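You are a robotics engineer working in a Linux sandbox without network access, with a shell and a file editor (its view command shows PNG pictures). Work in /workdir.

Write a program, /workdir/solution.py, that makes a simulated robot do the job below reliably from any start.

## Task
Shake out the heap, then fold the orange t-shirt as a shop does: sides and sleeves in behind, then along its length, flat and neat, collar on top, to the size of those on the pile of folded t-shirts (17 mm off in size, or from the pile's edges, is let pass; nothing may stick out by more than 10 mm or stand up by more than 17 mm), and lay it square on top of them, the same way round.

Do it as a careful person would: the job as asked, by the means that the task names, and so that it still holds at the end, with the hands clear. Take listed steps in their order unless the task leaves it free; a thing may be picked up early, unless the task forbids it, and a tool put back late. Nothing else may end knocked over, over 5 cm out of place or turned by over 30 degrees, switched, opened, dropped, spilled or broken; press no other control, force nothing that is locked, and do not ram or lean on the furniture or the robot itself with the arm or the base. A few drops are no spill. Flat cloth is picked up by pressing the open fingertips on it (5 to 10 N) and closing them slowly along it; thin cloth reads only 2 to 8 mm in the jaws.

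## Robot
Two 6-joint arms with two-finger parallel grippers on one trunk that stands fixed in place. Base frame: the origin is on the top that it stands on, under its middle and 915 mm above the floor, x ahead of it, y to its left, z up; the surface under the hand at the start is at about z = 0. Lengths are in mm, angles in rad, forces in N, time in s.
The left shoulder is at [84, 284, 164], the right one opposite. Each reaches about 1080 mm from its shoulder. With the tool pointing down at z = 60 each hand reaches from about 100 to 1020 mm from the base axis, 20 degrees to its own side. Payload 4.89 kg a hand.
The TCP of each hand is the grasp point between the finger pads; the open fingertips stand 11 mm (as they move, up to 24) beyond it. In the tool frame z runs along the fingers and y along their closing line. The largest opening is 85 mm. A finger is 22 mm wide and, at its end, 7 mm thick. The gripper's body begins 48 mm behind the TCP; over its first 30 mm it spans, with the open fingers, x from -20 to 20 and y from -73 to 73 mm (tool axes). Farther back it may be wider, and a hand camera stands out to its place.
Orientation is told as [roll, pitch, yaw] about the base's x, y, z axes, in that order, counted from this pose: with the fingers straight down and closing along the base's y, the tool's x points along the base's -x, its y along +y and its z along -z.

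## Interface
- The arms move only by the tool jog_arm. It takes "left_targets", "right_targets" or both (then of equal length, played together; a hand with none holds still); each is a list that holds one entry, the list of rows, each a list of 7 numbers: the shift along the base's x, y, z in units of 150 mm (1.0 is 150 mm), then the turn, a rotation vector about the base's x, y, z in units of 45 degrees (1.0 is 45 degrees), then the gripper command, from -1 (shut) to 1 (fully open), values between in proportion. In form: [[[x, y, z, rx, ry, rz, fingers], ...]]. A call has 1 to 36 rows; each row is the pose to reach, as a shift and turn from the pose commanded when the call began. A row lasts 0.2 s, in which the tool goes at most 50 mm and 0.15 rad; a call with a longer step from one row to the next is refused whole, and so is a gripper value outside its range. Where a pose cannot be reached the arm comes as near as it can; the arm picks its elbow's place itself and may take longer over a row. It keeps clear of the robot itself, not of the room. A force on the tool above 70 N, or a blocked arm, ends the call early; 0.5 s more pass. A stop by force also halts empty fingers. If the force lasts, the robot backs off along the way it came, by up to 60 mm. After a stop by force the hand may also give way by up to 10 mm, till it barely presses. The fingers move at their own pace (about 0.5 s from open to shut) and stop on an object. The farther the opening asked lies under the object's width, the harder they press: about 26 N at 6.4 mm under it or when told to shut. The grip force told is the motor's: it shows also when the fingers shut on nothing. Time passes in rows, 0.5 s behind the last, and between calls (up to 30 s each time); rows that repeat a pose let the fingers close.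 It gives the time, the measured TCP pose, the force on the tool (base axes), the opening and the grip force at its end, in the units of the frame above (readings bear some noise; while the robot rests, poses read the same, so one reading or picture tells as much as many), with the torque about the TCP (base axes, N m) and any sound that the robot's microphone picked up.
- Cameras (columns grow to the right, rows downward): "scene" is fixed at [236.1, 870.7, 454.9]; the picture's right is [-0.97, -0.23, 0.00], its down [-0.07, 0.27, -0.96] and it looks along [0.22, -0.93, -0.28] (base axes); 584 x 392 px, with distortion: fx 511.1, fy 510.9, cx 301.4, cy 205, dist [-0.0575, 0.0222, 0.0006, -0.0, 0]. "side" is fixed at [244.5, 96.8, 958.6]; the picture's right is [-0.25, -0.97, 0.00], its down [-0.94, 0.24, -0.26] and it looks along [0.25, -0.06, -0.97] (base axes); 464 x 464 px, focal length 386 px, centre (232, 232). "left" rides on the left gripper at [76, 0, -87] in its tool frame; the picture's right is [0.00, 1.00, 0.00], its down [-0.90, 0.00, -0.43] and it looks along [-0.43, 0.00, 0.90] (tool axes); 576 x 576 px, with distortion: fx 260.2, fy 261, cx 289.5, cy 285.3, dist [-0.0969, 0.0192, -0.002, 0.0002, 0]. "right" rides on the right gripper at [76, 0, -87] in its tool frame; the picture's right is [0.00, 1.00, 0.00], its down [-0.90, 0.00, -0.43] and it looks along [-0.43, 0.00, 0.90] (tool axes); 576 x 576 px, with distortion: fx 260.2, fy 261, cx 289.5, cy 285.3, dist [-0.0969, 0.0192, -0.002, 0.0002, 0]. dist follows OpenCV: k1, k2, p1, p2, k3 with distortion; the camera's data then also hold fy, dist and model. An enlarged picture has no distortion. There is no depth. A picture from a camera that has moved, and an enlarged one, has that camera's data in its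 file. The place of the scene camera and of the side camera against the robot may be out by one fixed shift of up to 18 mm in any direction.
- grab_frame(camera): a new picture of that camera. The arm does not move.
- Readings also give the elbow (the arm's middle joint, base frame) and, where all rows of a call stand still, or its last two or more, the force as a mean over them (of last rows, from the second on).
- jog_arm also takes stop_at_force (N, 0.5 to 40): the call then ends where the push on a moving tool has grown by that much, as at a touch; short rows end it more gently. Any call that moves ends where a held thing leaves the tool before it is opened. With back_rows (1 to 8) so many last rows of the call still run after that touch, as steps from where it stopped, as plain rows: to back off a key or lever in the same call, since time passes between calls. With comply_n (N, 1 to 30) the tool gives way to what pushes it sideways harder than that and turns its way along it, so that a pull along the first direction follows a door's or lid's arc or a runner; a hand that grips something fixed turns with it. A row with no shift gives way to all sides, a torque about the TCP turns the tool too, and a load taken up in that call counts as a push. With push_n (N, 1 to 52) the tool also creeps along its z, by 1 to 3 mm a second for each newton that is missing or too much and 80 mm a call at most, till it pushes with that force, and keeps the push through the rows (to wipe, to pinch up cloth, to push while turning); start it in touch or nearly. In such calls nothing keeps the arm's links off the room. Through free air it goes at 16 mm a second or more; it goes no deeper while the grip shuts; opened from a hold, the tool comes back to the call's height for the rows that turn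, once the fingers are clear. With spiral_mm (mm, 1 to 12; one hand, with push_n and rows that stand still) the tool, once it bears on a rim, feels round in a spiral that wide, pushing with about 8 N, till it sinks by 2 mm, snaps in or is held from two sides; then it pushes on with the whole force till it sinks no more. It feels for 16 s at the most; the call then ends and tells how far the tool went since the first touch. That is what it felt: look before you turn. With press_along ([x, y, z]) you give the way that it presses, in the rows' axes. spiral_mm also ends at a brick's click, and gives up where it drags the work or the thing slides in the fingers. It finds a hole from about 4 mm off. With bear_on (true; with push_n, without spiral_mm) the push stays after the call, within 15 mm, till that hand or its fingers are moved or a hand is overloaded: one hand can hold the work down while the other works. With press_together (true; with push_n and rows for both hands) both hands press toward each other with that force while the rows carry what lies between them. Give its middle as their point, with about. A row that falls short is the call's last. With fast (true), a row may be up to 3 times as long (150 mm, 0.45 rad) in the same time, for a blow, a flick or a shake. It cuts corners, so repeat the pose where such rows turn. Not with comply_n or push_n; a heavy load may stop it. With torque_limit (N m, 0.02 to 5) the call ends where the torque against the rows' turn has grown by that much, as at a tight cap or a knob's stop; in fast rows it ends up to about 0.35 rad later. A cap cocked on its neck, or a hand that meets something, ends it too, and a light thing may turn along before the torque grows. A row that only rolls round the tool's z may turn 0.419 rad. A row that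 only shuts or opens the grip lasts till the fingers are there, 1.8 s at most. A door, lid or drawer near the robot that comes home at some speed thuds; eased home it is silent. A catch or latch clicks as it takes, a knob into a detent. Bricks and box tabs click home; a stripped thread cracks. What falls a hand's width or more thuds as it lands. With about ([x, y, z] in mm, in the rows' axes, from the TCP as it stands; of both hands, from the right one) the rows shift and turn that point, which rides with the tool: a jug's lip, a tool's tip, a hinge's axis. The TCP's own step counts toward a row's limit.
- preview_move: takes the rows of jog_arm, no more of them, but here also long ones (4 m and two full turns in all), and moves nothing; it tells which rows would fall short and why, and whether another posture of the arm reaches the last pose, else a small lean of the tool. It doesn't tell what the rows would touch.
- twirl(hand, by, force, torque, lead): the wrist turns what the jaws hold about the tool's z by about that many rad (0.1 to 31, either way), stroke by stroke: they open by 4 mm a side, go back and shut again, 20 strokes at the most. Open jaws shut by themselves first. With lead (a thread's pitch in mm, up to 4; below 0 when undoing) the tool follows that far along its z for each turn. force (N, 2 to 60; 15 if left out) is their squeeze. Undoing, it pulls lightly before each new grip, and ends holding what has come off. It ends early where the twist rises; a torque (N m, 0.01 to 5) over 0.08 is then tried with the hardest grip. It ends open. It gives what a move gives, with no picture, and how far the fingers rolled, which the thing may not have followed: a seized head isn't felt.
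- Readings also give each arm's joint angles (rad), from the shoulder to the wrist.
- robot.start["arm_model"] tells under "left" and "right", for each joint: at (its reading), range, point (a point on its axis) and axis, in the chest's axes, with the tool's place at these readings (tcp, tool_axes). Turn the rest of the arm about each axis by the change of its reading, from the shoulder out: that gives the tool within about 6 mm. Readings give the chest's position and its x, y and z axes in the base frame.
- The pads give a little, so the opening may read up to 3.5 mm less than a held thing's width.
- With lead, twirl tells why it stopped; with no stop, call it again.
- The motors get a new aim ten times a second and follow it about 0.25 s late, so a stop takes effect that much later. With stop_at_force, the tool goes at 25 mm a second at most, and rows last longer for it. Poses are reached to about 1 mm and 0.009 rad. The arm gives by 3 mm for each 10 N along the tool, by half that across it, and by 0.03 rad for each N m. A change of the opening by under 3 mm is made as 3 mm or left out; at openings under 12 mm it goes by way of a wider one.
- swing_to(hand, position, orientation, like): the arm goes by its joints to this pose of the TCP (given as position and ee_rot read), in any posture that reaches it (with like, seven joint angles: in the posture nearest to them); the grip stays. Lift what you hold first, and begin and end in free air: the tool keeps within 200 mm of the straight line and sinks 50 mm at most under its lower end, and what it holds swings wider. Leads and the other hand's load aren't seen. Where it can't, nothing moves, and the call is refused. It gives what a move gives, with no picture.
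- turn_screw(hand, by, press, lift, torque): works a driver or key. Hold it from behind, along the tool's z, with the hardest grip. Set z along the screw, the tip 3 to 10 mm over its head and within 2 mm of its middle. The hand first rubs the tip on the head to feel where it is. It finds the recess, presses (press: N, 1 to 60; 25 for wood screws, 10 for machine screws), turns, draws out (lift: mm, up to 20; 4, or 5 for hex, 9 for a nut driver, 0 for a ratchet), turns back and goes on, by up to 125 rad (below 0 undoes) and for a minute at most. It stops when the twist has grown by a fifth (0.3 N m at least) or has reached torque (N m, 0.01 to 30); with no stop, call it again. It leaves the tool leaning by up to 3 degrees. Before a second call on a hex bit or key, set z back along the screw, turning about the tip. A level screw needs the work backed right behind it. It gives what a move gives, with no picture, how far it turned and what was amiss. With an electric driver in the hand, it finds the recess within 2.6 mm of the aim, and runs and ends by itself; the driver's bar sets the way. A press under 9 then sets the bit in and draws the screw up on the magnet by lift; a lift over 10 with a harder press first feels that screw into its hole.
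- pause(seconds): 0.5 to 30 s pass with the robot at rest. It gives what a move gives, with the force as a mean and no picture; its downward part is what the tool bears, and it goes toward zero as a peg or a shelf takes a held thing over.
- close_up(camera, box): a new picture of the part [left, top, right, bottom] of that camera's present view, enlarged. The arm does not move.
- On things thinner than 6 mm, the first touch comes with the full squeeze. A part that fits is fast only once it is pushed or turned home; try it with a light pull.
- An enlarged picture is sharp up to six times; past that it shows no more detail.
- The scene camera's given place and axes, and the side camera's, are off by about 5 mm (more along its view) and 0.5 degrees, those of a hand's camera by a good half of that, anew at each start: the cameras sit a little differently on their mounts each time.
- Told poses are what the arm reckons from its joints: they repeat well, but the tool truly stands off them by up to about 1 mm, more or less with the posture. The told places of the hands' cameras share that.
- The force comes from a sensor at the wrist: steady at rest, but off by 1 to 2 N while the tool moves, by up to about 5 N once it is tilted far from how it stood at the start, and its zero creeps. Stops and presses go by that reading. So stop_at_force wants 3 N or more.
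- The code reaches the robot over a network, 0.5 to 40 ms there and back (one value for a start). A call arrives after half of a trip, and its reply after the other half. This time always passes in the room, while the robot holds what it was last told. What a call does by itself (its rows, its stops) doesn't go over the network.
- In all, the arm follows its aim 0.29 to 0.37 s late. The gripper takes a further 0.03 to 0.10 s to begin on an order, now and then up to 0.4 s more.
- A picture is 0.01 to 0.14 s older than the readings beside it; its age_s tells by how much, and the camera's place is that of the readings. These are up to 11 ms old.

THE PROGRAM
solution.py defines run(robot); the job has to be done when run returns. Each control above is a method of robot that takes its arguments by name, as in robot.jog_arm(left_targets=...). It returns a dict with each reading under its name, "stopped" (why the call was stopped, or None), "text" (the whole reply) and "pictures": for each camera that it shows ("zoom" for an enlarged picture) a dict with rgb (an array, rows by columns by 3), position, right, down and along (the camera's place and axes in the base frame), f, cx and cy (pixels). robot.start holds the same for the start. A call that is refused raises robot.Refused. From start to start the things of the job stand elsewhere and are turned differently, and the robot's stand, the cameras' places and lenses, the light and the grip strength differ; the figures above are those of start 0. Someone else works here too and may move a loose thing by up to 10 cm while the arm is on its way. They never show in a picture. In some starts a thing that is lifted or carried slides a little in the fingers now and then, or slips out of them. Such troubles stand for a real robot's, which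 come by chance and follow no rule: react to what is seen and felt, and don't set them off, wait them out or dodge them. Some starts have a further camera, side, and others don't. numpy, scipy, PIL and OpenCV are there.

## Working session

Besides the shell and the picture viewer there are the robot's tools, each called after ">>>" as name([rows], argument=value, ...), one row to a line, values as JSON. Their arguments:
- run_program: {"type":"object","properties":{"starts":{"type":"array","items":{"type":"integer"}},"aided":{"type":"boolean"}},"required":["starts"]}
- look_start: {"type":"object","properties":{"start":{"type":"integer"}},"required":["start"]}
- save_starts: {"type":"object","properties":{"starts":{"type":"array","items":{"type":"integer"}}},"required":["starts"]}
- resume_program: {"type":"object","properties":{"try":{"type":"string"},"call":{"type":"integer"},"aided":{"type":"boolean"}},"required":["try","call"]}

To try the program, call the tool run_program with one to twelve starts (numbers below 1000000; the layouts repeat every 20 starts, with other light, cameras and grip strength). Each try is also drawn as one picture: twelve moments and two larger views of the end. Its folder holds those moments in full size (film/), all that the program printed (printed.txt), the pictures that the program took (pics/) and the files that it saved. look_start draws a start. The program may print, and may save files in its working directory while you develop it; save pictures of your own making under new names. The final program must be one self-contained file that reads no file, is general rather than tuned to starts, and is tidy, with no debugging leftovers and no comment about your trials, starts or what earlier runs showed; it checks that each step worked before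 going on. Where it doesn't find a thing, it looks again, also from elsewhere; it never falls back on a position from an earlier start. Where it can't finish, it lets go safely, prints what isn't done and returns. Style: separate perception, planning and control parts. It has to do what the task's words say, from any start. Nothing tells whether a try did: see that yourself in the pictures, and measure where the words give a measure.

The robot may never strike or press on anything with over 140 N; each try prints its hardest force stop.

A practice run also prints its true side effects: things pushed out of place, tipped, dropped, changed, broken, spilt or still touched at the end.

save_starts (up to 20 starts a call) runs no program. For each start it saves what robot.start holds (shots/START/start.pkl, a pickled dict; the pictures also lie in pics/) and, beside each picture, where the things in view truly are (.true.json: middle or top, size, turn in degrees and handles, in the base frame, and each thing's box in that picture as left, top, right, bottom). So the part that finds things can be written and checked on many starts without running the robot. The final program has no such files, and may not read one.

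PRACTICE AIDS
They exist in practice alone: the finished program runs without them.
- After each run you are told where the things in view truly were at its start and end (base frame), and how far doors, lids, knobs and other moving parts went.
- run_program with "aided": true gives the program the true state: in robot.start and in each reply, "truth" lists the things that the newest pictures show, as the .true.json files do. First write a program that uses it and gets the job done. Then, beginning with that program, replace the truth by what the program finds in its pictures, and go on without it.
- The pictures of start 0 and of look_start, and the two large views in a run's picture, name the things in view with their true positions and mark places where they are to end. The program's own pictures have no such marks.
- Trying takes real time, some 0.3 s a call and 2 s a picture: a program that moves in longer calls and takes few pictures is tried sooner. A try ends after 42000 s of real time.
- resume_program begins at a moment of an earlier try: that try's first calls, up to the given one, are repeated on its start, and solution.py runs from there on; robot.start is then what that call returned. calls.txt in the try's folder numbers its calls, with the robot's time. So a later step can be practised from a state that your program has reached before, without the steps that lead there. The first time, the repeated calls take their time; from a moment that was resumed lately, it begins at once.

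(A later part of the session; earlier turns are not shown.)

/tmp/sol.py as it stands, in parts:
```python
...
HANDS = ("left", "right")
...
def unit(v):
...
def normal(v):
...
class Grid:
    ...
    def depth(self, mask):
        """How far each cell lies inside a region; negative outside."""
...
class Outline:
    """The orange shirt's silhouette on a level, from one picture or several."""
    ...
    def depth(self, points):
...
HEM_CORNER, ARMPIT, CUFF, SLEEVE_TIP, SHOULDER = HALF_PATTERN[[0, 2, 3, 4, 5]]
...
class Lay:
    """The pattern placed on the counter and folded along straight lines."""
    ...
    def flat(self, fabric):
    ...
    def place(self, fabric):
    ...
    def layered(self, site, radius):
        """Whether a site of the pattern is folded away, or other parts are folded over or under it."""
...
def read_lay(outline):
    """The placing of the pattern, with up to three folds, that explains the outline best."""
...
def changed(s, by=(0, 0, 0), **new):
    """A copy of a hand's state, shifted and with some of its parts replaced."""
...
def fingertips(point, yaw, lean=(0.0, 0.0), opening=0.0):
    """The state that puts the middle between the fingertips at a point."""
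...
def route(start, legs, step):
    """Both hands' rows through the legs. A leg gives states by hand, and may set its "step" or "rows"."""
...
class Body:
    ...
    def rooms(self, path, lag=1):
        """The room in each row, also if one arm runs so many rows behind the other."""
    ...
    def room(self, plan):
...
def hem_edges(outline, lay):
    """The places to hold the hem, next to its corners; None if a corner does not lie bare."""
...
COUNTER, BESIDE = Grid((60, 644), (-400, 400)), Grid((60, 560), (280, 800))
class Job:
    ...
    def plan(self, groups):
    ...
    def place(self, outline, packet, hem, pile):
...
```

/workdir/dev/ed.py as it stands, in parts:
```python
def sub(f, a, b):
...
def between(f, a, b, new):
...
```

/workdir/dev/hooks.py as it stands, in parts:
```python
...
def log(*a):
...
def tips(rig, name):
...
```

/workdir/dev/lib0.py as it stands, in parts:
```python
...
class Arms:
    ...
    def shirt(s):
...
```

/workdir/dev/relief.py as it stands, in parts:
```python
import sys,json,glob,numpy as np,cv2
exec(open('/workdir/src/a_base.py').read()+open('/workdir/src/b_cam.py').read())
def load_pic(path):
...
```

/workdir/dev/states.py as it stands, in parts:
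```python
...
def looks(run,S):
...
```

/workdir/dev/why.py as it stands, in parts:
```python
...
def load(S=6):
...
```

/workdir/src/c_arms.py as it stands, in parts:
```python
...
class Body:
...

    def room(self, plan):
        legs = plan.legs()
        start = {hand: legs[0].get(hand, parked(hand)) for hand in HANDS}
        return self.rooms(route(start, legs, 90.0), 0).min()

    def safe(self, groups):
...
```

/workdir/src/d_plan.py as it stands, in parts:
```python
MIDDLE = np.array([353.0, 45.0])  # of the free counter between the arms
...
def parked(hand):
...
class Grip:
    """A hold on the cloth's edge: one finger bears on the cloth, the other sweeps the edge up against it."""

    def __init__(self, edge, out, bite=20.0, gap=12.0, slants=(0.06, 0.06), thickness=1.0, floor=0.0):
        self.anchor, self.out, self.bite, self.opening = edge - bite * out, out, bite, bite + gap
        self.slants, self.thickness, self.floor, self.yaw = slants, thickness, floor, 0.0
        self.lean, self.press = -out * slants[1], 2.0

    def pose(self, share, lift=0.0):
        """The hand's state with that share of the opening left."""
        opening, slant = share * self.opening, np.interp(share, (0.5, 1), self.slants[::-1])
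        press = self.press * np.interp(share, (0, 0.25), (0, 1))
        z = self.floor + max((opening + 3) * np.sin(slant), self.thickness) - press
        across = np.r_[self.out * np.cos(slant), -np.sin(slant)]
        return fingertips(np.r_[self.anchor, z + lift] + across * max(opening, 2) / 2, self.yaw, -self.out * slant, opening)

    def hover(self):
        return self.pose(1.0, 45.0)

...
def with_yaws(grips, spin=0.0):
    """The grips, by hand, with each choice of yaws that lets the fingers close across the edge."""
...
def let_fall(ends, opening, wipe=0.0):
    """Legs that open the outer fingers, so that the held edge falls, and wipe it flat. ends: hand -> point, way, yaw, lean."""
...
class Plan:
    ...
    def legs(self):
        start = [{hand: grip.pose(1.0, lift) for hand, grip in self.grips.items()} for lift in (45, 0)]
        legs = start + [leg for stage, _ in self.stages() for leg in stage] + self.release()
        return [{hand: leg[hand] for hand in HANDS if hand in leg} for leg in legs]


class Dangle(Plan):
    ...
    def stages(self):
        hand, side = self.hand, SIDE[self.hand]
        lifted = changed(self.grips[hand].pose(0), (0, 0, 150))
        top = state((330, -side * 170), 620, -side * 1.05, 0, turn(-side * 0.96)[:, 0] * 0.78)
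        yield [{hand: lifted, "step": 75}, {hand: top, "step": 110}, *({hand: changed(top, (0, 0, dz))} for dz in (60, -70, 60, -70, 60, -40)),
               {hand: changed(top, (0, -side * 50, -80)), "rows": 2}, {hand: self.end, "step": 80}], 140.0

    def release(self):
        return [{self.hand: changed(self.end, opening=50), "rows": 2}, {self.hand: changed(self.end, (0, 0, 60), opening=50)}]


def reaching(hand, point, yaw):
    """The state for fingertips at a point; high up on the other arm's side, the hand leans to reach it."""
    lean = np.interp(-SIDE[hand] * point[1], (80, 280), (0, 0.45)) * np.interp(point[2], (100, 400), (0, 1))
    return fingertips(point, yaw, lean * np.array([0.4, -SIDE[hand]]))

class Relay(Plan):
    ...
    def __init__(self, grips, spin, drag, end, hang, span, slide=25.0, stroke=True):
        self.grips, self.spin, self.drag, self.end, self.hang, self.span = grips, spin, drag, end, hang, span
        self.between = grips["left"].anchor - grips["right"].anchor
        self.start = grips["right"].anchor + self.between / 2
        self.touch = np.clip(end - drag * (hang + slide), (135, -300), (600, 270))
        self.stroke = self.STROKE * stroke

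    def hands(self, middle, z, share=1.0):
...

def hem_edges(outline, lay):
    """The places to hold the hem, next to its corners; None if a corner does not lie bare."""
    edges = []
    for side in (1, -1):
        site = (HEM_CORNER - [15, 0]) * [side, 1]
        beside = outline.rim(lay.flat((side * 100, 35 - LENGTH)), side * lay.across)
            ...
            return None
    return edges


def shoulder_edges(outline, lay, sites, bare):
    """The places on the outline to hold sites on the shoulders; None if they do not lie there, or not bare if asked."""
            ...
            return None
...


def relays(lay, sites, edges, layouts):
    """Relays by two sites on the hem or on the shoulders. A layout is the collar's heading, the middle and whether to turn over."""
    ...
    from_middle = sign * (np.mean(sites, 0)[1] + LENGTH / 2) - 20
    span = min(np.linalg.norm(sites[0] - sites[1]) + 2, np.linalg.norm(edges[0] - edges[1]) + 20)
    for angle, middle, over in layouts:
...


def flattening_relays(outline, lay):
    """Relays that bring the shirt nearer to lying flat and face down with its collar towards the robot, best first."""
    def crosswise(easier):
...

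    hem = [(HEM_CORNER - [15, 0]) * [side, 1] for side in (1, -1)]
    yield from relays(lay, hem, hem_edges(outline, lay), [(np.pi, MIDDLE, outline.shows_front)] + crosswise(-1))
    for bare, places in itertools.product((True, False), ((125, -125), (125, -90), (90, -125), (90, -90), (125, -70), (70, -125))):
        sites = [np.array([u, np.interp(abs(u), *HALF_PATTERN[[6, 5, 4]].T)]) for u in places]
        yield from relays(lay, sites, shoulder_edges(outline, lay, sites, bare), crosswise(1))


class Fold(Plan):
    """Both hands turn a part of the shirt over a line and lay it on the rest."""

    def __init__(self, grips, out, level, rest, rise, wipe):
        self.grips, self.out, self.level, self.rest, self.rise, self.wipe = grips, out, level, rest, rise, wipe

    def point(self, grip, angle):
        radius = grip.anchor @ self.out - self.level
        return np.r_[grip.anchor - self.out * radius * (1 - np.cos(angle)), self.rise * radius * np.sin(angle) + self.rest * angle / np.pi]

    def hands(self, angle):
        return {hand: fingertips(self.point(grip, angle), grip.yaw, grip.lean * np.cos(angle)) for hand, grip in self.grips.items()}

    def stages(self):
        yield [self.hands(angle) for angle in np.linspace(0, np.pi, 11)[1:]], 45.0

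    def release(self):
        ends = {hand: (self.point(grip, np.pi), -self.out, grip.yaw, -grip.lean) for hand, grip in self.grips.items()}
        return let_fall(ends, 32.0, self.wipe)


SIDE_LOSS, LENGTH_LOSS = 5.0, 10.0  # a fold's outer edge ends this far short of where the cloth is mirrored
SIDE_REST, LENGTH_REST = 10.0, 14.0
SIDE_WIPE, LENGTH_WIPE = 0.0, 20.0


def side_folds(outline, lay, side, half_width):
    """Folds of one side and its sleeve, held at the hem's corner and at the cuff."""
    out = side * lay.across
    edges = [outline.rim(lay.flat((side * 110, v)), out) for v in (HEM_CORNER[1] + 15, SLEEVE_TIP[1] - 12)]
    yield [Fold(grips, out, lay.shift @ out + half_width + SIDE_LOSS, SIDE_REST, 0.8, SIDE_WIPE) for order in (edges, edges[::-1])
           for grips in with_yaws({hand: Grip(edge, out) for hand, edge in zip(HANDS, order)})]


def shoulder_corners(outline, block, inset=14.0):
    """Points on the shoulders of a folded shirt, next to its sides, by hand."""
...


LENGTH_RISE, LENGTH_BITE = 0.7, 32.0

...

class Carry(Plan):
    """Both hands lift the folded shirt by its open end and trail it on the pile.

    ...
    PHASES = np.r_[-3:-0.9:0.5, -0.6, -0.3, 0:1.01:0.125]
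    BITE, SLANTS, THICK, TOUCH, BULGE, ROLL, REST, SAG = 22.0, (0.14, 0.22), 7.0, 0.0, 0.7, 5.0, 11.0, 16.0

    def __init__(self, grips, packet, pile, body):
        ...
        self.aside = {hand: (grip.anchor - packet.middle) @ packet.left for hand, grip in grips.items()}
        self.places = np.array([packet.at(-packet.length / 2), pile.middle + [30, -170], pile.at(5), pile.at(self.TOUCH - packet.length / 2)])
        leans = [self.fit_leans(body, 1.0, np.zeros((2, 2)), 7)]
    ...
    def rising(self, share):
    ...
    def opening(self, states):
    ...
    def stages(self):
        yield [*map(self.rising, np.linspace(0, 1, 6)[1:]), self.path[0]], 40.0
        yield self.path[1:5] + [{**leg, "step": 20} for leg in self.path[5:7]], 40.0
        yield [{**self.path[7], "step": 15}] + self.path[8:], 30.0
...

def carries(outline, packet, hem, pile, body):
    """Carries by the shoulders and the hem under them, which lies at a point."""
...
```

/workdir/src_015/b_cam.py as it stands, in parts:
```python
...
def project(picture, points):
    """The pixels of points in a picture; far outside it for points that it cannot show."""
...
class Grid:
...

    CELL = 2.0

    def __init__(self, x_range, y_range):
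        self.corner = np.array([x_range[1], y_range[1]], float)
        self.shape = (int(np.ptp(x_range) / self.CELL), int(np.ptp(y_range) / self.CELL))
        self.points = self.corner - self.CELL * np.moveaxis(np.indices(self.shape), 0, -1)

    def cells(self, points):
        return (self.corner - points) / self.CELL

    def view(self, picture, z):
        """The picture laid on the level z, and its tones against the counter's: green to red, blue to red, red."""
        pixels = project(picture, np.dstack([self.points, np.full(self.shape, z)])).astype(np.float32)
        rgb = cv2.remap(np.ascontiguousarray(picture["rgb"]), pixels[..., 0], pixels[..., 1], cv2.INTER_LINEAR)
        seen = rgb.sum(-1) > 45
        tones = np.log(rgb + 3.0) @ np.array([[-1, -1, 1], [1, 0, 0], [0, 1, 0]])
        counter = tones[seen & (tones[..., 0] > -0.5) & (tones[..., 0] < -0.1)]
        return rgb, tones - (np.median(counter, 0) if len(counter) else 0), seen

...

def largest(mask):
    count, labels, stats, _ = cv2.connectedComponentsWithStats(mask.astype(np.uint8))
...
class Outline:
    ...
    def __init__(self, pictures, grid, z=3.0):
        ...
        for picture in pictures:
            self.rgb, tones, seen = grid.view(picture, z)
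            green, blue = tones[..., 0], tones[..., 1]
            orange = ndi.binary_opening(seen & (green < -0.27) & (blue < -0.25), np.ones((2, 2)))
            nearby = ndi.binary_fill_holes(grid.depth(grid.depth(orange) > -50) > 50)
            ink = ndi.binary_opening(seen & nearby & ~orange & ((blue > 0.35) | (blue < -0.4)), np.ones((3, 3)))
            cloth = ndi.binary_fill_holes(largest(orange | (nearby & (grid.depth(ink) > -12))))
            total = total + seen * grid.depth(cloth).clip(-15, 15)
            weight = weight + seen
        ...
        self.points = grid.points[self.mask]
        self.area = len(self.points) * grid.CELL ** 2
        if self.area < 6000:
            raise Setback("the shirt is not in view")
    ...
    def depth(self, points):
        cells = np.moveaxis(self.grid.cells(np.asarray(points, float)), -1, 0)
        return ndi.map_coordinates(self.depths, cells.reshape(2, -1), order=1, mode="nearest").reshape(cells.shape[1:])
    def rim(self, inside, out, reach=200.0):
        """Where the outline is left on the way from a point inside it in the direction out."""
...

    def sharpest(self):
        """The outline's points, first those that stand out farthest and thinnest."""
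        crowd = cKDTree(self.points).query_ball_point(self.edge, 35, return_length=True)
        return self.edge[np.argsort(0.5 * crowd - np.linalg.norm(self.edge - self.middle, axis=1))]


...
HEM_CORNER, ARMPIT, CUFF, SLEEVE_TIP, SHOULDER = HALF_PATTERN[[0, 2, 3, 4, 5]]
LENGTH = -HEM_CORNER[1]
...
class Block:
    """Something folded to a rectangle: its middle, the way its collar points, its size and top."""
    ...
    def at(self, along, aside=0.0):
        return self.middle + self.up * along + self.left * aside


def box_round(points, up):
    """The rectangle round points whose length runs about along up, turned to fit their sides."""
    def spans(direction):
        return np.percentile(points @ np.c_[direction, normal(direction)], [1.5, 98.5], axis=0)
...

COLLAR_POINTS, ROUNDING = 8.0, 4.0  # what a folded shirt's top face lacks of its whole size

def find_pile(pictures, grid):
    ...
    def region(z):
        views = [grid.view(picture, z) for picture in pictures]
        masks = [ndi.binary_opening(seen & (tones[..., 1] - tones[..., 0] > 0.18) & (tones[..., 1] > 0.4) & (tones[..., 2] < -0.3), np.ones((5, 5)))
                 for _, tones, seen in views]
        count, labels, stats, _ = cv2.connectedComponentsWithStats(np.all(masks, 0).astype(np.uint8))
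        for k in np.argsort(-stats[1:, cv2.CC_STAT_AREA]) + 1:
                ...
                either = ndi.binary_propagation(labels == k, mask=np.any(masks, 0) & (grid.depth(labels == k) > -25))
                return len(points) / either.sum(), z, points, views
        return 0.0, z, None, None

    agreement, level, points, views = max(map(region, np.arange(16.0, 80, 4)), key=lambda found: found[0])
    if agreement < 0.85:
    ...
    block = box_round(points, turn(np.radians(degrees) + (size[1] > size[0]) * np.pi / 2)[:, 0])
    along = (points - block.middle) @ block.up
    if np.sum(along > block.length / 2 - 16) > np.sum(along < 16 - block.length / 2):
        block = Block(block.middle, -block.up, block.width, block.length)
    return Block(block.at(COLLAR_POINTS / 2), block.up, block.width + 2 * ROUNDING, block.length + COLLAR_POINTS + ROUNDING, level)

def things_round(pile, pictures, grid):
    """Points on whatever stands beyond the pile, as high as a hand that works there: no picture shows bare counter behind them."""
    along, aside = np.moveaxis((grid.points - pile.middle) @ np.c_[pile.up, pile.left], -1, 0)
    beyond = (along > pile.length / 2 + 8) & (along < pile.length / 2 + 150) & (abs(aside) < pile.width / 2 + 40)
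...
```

View /tmp/m.png

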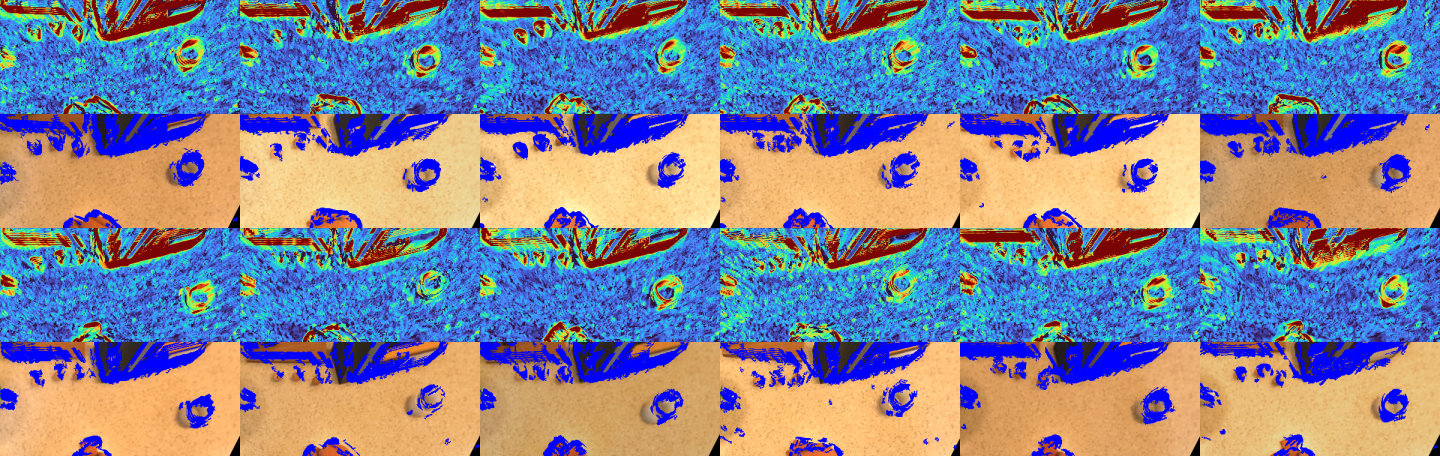

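```bash
cd /workdir && cat > dev/dataset.py <<'E'
# collects (outline, lay, true corners) of spread looks into /tmp/looks.pkl
import sys,re,pickle
runs=sys.argv[1:]; __name__='x'
exec(open('/workdir/dev/states.py').read())
out=[]
for run in runs:
  for d in sorted(glob.glob(f'/workdir/runs/{run}_start*')):
    S=int(d.split('start')[1]); T=open(d+'/log.txt').read()
    recs=re.findall(r'v\d+ s\d+ (v\d+) m(\d+) [^\n]*\n\s*truth (\[\[.*?\]\]) neck (\[.*?\])',T)
    for n,P in looks(run,S):
        if not recs: break
        o=Outline(P,COUNTER)
        if o.area<45000: continue
        lay=read_lay(o)
        for i,(v,m,c,neck) in enumerate(recs[:2]):
            if int(m)==int(lay.matched):
                out.append((run,S,v,P,np.array(eval(c)),np.array(eval(neck)))); recs=recs[i+1:]; break
pickle.dump(out,open('/tmp/looks.pkl','wb')); print(len(out))
E
time python3 dev/dataset.py 011 015 016
```

```text
173
real	2m59.884s
user	2m44.949s
sys	0m6.475s
```

```bash
cd /workdir && cat > /tmp/t.py <<'E'
import sys,pickle,os
sys.argv=['x']; __name__='x'
exec(open('/workdir/dev/states.py').read())
D=pickle.load(open('/tmp/looks.pkl','rb'))
if not os.path.exists('/tmp/lays.pkl'):
    L=[]
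    for run,S,v,P,c,neck in D:
        l=read_lay(Outline(P,COUNTER)); L.append((l.angle,l.shift,l.folds,l.matched))
    pickle.dump(L,open('/tmp/lays.pkl','wb'))
L=[Lay(*a) for a in pickle.load(open('/tmp/lays.pkl','rb'))]
def snapped(outline,lay):
    corners=[]
    for side in (1,-1):
        site=HEM_CORNER*[side,1]
        near=outline.edge[np.linalg.norm(outline.edge-lay.flat(site),axis=1)<75]
        if not len(near): return None
        corners.append(near[np.argmax(near@(side*lay.across-lay.up))])
    along=unit(corners[0]-corners[1]); out=normal(along)*np.sign(normal(along)@-lay.up); w=np.linalg.norm(corners[0]-corners[1])
    return corners,w,along@lay.across,abs(outline.depth(np.linspace(*corners,12))).max(),[lay.layered((HEM_CORNER-[25,-10])*[s,1],20) for s in (1,-1)]
def err(e,c): return min(max(np.linalg.norm(e[i]-c[(i+k)%2,:2]) for i in (0,1)) for k in (0,1))
for (run,S,v,P,c,neck),lay in zip(D,L):
    o=Outline(P,COUNTER); h=hem_edges(o,lay); s=snapped(o,lay)
    ne=np.linalg.norm(lay.place(np.array([0,-14.]))-neck[:2])
    old=None if h is None else round(err(h,c))
    if lay.matched>550 and old is not None and old<35: continue
    if lay.matched>550 and old is None and (s is None or s[3]>40): continue
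    print(run,S,v,f"a{o.area/1000:.0f} m{lay.matched:.0f} neck{ne:.0f} old",old,'new',None if s is None else f"{err(s[0],c):.0f} w{s[1]:.0f} c{s[2]:.2f} d{s[3]:.0f} {np.array(s[4],int)}")
E
python3 /tmp/t.py
```

```text
011 0 v4 a66 m264 neck283 old None new 358 w326 c1.00 d24 [0 0]
011 10 v4 a68 m270 neck157 old None new None
011 10 v7 a126 m750 neck4 old None new 15 w278 c1.00 d3 [0 0]
011 11 v4 a63 m252 neck66 old None new None
011 13 v4 a63 m294 neck136 old None new None
011 13 v6 a83 m282 neck6 old None new 57 w296 c0.98 d39 [1 0]
011 13 v10 a96 m330 neck111 old None new None
011 13 v16 a75 m282 neck94 old None new None
011 15 v4 a127 m624 neck397 old None new 431 w309 c1.00 d39 [0 1]
011 15 v6 a58 m288 neck188 old None new None
011 15 v8 a78 m426 neck32 old None new 6 w278 c1.00 d4 [0 1]
011 16 v4 a61 m324 neck265 old 364 new 349 w344 c0.99 d34 [0 0]
011 4 v6 a71 m414 neck54 old None new 146 w349 c0.99 d12 [0 1]
011 6 v9 a134 m978 neck9 old None new 26 w283 c1.00 d12 [0 1]
011 7 v4 a75 m264 neck36 old None new 148 w349 c0.99 d18 [0 1]
011 7 v9 a70 m288 neck154 old None new None
011 7 v11 a79 m426 neck7 old None new None
015 2 v4 a129 m630 neck25 old None new 9 w305 c0.99 d24 [0 1]
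015 4 v3 a68 m360 neck95 old 77 new 76 w295 c1.00 d26 [0 0]
015 4 v6 a122 m522 neck19 old None new 14 w275 c1.00 d12 [0 0]
015 6 v3 a89 m504 neck6 old None new None
015 6 v5 a62 m288 neck35 old None new None
015 6 v8 a118 m510 neck24 old None new 47 w252 c1.00 d14 [1 0]
016 4 v4 a130 m654 neck22 old None new 7 w299 c1.00 d11 [0 1]
016 5 v4 a113 m516 neck23 old None new 27 w239 c1.00 d9 [1 0]
016 5 v6 a72 m390 neck37 old None new 34 w293 c1.00 d4 [1 0]
016 5 v7 a72 m432 neck55 old None new 33 w291 c1.00 d4 [1 0]
016 5 v8 a71 m438 neck53 old None new 34 w293 c1.00 d5 [1 0]
016 6 v4 a117 m534 neck31 old None new 19 w295 c1.00 d17 [0 1]
016 6 v6 a86 m444 neck12 old None new None
```

```bash
cd /workdir && cp -r src src_016 && cat dev/ed.py && cat > /tmp/e.py <<'E'
exec(open('/workdir/dev/ed.py').read())
# ---------------- perception
sub('b','''    CELL = 2.0

    def __init__(self, x_range, y_range):
        self.corner = np.array([x_range[1], y_range[1]], float)
        self.shape = (int(np.ptp(x_range) / self.CELL), int(np.ptp(y_range) / self.CELL))
        self.points = self.corner - self.CELL * np.moveaxis(np.indices(self.shape), 0, -1)

    def cells(self, points):
        return (self.corner - points) / self.CELL
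''','''    def __init__(self, x_range, y_range, cell=2.0):
        self.corner, self.cell = np.array([x_range[1], y_range[1]], float), cell
        self.shape = (int(np.ptp(x_range) / cell), int(np.ptp(y_range) / cell))
        self.points = self.corner - cell * np.moveaxis(np.indices(self.shape), 0, -1)

    def cells(self, points):
        return (self.corner - points) / self.cell

    def colours(self, picture, z):
        """The picture laid on the level z."""
        pixels = project(picture, np.dstack([self.points, np.full(self.shape, z)])).astype(np.float32)
        return cv2.remap(np.ascontiguousarray(picture["rgb"]), pixels[..., 0], pixels[..., 1], cv2.INTER_LINEAR)
''')
sub('b','''        """The picture laid on the level z, and its tones against the counter's: green to red, blue to red, red."""
        pixels = project(picture, np.dstack([self.points, np.full(self.shape, z)])).astype(np.float32)
        rgb = cv2.remap(np.ascontiguousarray(picture["rgb"]), pixels[..., 0], pixels[..., 1], cv2.INTER_LINEAR)
''','''        """The tones on the level z against the counter's (green to red, blue to red, red), and which cells are seen."""
        rgb = self.colours(picture, z)
''')
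sub('b','return rgb, tones - (np','return tones - (np')
s=open('/workdir/src/b_cam.py').read().replace('self.CELL','self.cell').replace('grid.CELL','grid.cell').replace('for _, tones, seen in views','for tones, seen in views'); open('/workdir/src/b_cam.py','w').write(s)
sub('b','''def largest(mask):''','''def orange(tones, seen):
    return ndi.binary_opening(seen & (tones[..., 0] < -0.27) & (tones[..., 1] < -0.25), np.ones((2, 2)))


def cool(tones, seen):
    return ndi.binary_opening(seen & (tones[..., 1] - tones[..., 0] > 0.18) & (tones[..., 1] > 0.4) & (tones[..., 2] < -0.3), np.ones((5, 5)))


def largest(mask):''')
sub('b','''            self.rgb, tones, seen = grid.view(picture, z)
            green, blue = tones[..., 0], tones[..., 1]
            orange = ndi.binary_opening(seen & (green < -0.27) & (blue < -0.25), np.ones((2, 2)))
            nearby = ndi.binary_fill_holes(grid.depth(grid.depth(orange) > -50) > 50)
            ink = ndi.binary_opening(seen & nearby & ~orange & ((blue > 0.35) | (blue < -0.4)), np.ones((3, 3)))
            cloth = ndi.binary_fill_holes(largest(orange | (nearby & (grid.depth(ink) > -12))))
''','''            tones, seen = grid.view(picture, z)
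            plain, blue = orange(tones, seen), tones[..., 1]
            nearby = ndi.binary_fill_holes(grid.depth(grid.depth(plain) > -50) > 50)
            ink = ndi.binary_opening(seen & nearby & ~plain & ((blue > 0.35) | (blue < -0.4)), np.ones((3, 3)))
            cloth = ndi.binary_fill_holes(largest(plain | (nearby & (grid.depth(ink) > -12))))
''')
sub('b','self.area < 6000','self.area < 12000')
sub('b','''    def sharpest(self):
        """The outline's points, first those that stand out farthest and thinnest."""
        crowd = cKDTree(self.points).query_ball_point(self.edge, 35, return_length=True)
        return self.edge[np.argsort(0.5 * crowd - np.linalg.norm(self.edge - self.middle, axis=1))]
''','''    def tips(self):
        """Points of the outline well apart from each other, first those that stand out farthest and thinnest."""
        crowd, found = cKDTree(self.points).query_ball_point(self.edge, 35, return_length=True), []
        for point in self.edge[np.argsort(0.5 * crowd - np.linalg.norm(self.edge - self.middle, axis=1))]:
            if all(np.linalg.norm(point - other) > 70 for other in found):
                found.append(point)
        return found

    def filled(self):
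        """The points within the outline's convex hull."""
        hull = cv2.convexHull(np.argwhere(self.mask)[:, ::-1].astype(np.int32))
        return self.grid.points[cv2.fillConvexPoly(np.zeros(self.mask.shape, np.uint8), hull, 1) > 0]
''')
sub('b','''        return self.middle + self.up * along + self.left * aside
''','''        return self.middle + self.up * along + self.left * aside

    def own(self, points):
        """How far points lie from its middle towards the collar and to the left."""
        return np.moveaxis((points - self.middle) @ np.c_[self.up, self.left], -1, 0)
''')
sub('b','COLLAR_POINTS, ROUNDING = 8.0, 4.0','COLLAR_POINTS, ROUNDING = 6.0, 6.0')
sub('b','''        views = [grid.view(picture, z) for picture in pictures]
        masks = [ndi.binary_opening(seen & (tones[..., 1] - tones[..., 0] > 0.18) & (tones[..., 1] > 0.4) & (tones[..., 2] < -0.3), np.ones((5, 5)))
                 for tones, seen in views]
''','''        masks = [cool(*grid.view(picture, z)) for picture in pictures]
''')
sub('b','z, points, views\n        return 0.0, z, None, None','z, points\n        return 0.0, z, None')
sub('b','agreement, level, points, views =','agreement, level, points =')
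sub('b','along = (points - block.middle) @ block.up','along, _ = block.own(points)')
sub('b','Block(block.at(COLLAR_POINTS / 2), block.up','Block(block.at(4), block.up')
sub('b','along, aside = np.moveaxis((grid.points - pile.middle) @ np.c_[pile.up, pile.left], -1, 0)','along, aside = pile.own(grid.points)')
s=open('/workdir/src/b_cam.py').read().rstrip('\n')+'''


def things_on(grid, pictures, outline):
    """Points on low things that stand on the counter: sharp edges, other than the shirt's, on which two pictures agree above it."""
    sharpness = 0.0
    for z in (30, 38, 46, 54):
        a, b = (np.dstack([ndi.gaussian_filter(np.log(grid.colours(picture, z) + 3.0), (1.3, 1.3, 0), order) for order in ((1, 0, 0), (0, 1, 0))])
                for picture in pictures)
        sharpness = np.maximum(sharpness, np.minimum(np.linalg.norm(a, axis=-1), np.linalg.norm(b, axis=-1)) * ((a * b).sum(-1) > 0))
    labels, _ = ndi.label((sharpness > 2.3 * np.median(sharpness)) & (outline.depth(grid.points) < -35), np.ones((3, 3)))
    edges = (np.bincount(labels.ravel()) > 50)[labels] & (labels > 0)
    points = grid.points[::3, ::3][edges[::3, ::3]]
    return np.c_[points, np.full(len(points), 35.0)]


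def side_reach(outline, block, side):
    """How far one side of a folded shirt lies from its middle, row by row up to the shoulder."""
    along, aside = block.own(outline.points)
    return np.array([(side * aside[abs(along - row) < 6]).max(initial=0) for row in np.arange(15 - block.length / 2, block.length / 2 - 40, 12)])


def ragged(outline, block):
    """How far anything sticks out at the sides of a folded shirt."""
    return max(reach.max() - np.median(reach) for reach in (side_reach(outline, block, side) for side in (1, -1)))


def shoulder_drop(outline, block):
    """How far the corners lie behind the collar; a hem that shows beyond the shoulders fills them."""
    along, aside = block.own(outline.points)
    return along.max() - np.mean([along[side * aside > np.median(side_reach(outline, block, side)) - 12].max() for side in (1, -1)])


def overhangs(outline, pile):
    """How far a shirt reaches beyond each of the pile's four edges."""
    along, aside = pile.own(outline.edge)
    return np.array([along.max(), -along.min(), aside.max(), -aside.min()]) - np.repeat([pile.length, pile.width], 2) / 2


def cloth_near(picture, grid, spot, out):
    """Whether the picture shows cloth on the counter round a spot, or a little behind it."""
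    along, aside = Block(spot, out, 0, 0).own(grid.points)
    return np.count_nonzero(orange(*grid.view(picture, 3.0)) & (abs(along + 10) < 35) & (abs(aside) < 35)) > 100


'''
open('/workdir/src/b_cam.py','w').write(s)

# ---------------- planning
sub('c','''    def room(self, plan):
        legs = plan.legs()
        start = {hand: legs[0].get(hand, parked(hand)) for hand in HANDS}
        return self.rooms(route(start, legs, 90.0), 0).min()
''','''    def room(self, plan):
        legs = plan.legs()
        return self.rooms(route(legs[0], legs, 90.0), 0).min()
''')
sub('d','''    def __init__(self, edge, out, bite=20.0, gap=12.0, slants=(0.06, 0.06), thickness=1.0, floor=0.0):
        self.anchor, self.out, self.bite, self.opening = edge - bite * out, out, bite, bite + gap
        self.slants, self.thickness, self.floor, self.yaw = slants, thickness, floor, 0.0
        self.lean, self.press = -out * slants[1], 2.0
''','''    def __init__(self, edge, out, bite=20.0, gap=12.0, slants=(0.06, 0.06), thickness=1.0, clearance=16.0):
        self.anchor, self.out, self.opening = edge - bite * out, out, bite + gap
        self.slants, self.thickness, self.clearance = slants, thickness, clearance
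        self.lean, self.press, self.yaw = -out * slants[1], 2.0, 0.0
''')
sub('d','z = self.floor + max(','z = max(')
sub('d','return self.pose(1.0, 45.0)','return self.pose(1.0, self.clearance + 30)')
sub('d','''        start = [{hand: grip.pose(1.0, lift) for hand, grip in self.grips.items()} for lift in (45, 0)]
        legs = start + [leg''','''        hover = {hand: self.grips[hand].hover() if hand in self.grips else parked(hand) for hand in HANDS}
        legs = [hover, {hand: grip.pose(1.0, grip.clearance - 16) for hand, grip in self.grips.items()}] + [leg''')
sub('d','''        lifted = changed(self.grips[hand].pose(0), (0, 0, 150))
''','''        lifted = self.grips[hand].pose(0, 150 + 3.5 * (self.grips[hand].clearance - 16))
''')
sub('d','''        self.stroke = self.STROKE * stroke
''','''        self.stroke, self.by_hem = self.STROKE * stroke, hang > LENGTH - 25
''')
between('d','def hem_edges(','def shoulder_edges(','''def hem_edges(outline, lay, bare):
    """The places to hold the hem, next to its corners; None if the outline has no such corners, or no bare ones if asked."""
    corners = []
    for side in (1, -1):
        site, out = HEM_CORNER * [side, 1], side * lay.across - lay.up
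        near = outline.edge[np.linalg.norm(outline.edge - lay.flat(site), axis=1) < (32 if bare else 75)]
        if not len(near) or bare and lay.layered(site + [-25 * side, 10], 20) and lay.layered(site + [-15 * side, 0], 26):
            return None
        corners.append(near[np.argmax(near @ out)])
    along = unit(corners[0] - corners[1])
    if not 230 < np.linalg.norm(corners[0] - corners[1]) < 335 or not bare and abs(outline.depth(np.linspace(*corners, 12))).max() > 25:
        return None
    return [outline.rim(corner + 30 * lay.up - 12 * side * along, -lay.up) for corner, side in zip(corners, (1, -1))]


''')
sub('d','np.linalg.norm(edges[0] - edges[1]) + 20)','np.linalg.norm(edges[0] - edges[1]) + 28)')
sub('d','def flattening_relays(outline, lay):','def flattening_relays(outline, lay, hem_first):')
sub('d','''    hem = [(HEM_CORNER - [15, 0]) * [side, 1] for side in (1, -1)]
    yield from relays(lay, hem, hem_edges(outline, lay), [(np.pi, MIDDLE, outline.shows_front)] + crosswise(-1))
''','''    def by_hem(bare):
        sites = [(HEM_CORNER - [15, 0]) * [side, 1] for side in (1, -1)]
        return relays(lay, sites, hem_edges(outline, lay, bare), [(np.pi, MIDDLE, outline.shows_front)] + crosswise(-1))

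    yield from by_hem(True)
    if hem_first and outline.area > 105000:
        yield from by_hem(False)
''')
sub('d','''shoulder_edges(outline, lay, sites, bare), crosswise(1))
''','''shoulder_edges(outline, lay, sites, bare), crosswise(1))
    yield from by_hem(False)
''')
between('d','class Fold(Plan):','def shoulder_corners(','''class Fold(Plan):
    """Both hands turn a part of the shirt over a line and lay it on the rest. The line runs through a point, across out."""

    def __init__(self, grips, through, out, rest, rise, wipe):
        self.grips, self.through, self.out, self.rest, self.rise, self.wipe = grips, through, out, rest, rise, wipe

    def point(self, grip, angle):
        radius = (grip.anchor - self.through) @ self.out
        return np.r_[grip.anchor - self.out * radius * (1 - np.cos(angle)), self.rise * radius * np.sin(angle) + self.rest * angle / np.pi]

    def hands(self, angle):
        return {hand: fingertips(self.point(grip, angle), grip.yaw, grip.lean * np.cos(angle)) for hand, grip in self.grips.items()}

    def stages(self):
        yield [self.hands(angle) for angle in np.linspace(0, np.pi, 11)[1:]], 45.0

    def release(self):
        ends = {hand: (self.point(grip, np.pi), -self.out, grip.yaw, -grip.lean) for hand, grip in self.grips.items()}
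        return let_fall(ends, 32.0, self.wipe)


SIDE_LOSS, LENGTH_LOSS = 5.0, 12.0  # a fold's outer edge ends this far short of where the cloth is mirrored
TAPER = 0.026  # the sides run together towards the hem, so that its half hides under the collar's


def side_folds(outline, lay, side, half_width):
    """Folds of one side and its sleeve, held at the hem's corner and at the cuff."""
    out, chest = side * lay.across, SLEEVE_TIP[1] - 12
    edges = [outline.rim(lay.flat((side * 110, v)), out) for v in (HEM_CORNER[1] + 15, chest)]
    through = lay.flat((side * (half_width + SIDE_LOSS), chest))
    yield [Fold(grips, through, unit(out - TAPER * lay.up), 10.0, 0.8, 0.0) for order in (edges, edges[::-1])
           for grips in with_yaws({hand: Grip(edge, out) for hand, edge in zip(HANDS, order)})]


''')
between('d','LENGTH_RISE, LENGTH_BITE','class Carry(','''LENGTH_RISE, LENGTH_BITE, LENGTH_REST, LENGTH_WIPE = 0.68, 32.0, 22.0, 20.0


def length_folds(outline, strip, length):
    """Folds of the collar's half on the hem's half."""
    through = strip.at(strip.length / 2 - length - LENGTH_LOSS)
    grips = {hand: Grip(corner, strip.up, LENGTH_BITE, 14.0, (0.08, 0.12), 3.0) for hand, corner in shoulder_corners(outline, strip).items()}
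    for wipe in (LENGTH_WIPE, 0.0):
        yield [Fold(chosen, through, strip.up, LENGTH_REST, LENGTH_RISE, wipe) for chosen in with_yaws(grips)]


''')
sub('d','''    BITE, SLANTS, THICK, TOUCH, BULGE, ROLL, REST, SAG = 22.0, (0.14, 0.22), 7.0, 0.0, 0.7, 5.0, 11.0, 16.0
''','''    BULGE, ROLL, REST, SAG = 0.7, 5.0, 11.0, 16.0
''')
sub('d','pile.at(self.TOUCH - packet.length / 2)','pile.at(-packet.length / 2)')
sub('d','''        yield [*map(self.rising, np.linspace(0, 1, 6)[1:]), self.path[0]], 40.0
        yield self.path[1:5] +''','''        yield [*map(self.rising, (0.2, 0.4, 0.6, 0.8))], 40.0
        yield [self.rising(1.0)] + self.path[:5] +''')
sub('d','''    def release(self):
        return self.opening(self.path[-1])
''','''    def release(self):
        return self.opening(self.path[-1])

    def putting_back(self):
        """Legs that undo the first stage."""
        ends = {hand: (np.r_[grip.anchor, 14], self.packet.up, grip.yaw, grip.lean) for hand, grip in self.grips.items()}
        return [*map(self.rising, (0.6, 0.4, 0.2, 0.05))] + let_fall(ends, 32.0, 12.0)
''')
s=open('/workdir/src/d_plan.py').read(); s=s[:s.index('def carries(')]+'''CARRY_BITE, CARRY_SLANTS = 25.0, ((0.14, 0.22), (0.1, 0.12), (0.04, 0.06))


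def carries(outline, packet, hem, pile, body):
    """Carries by the shoulders and the hem under them, which lies at a point."""
    for slants in CARRY_SLANTS:
        grips = {hand: Grip(corner, packet.up, np.clip((corner - hem) @ packet.up, 0, 32) + CARRY_BITE, 12.0, slants, 7.0, 34.0)
                 for hand, corner in shoulder_corners(outline, packet).items()}
        yield (Carry(chosen, packet, pile, body) for chosen in with_yaws(grips) if body.room(Hold(chosen)) > body.SAFE)


'''
open('/workdir/src/d_plan.py','w').write(s)
E
python3 /tmp/e.py
```

```text
def sub(f, a, b):
    f = f if '/' in f else {'a':'src/a_base.py','b':'src/b_cam.py','c':'src/c_arms.py','d':'src/d_plan.py','e':'src/e_rig.py','f':'src/f_job.py','h':'dev/hooks.py'}[f]
    s=open(f).read(); assert s.count(a)==1,(f,a[:60],s.count(a)); open(f,'w').write(s.replace(a,b))
def between(f, a, b, new):
    f = f if '/' in f else {'a':'src/a_base.py','b':'src/b_cam.py','c':'src/c_arms.py','d':'src/d_plan.py','e':'src/e_rig.py','f':'src/f_job.py','h':'dev/hooks.py'}[f]
    s=open(f).read(); i=s.index(a); j=s.index(b,i+1) if b else len(s); open(f,'w').write(s[:i]+new+s[j:])
```

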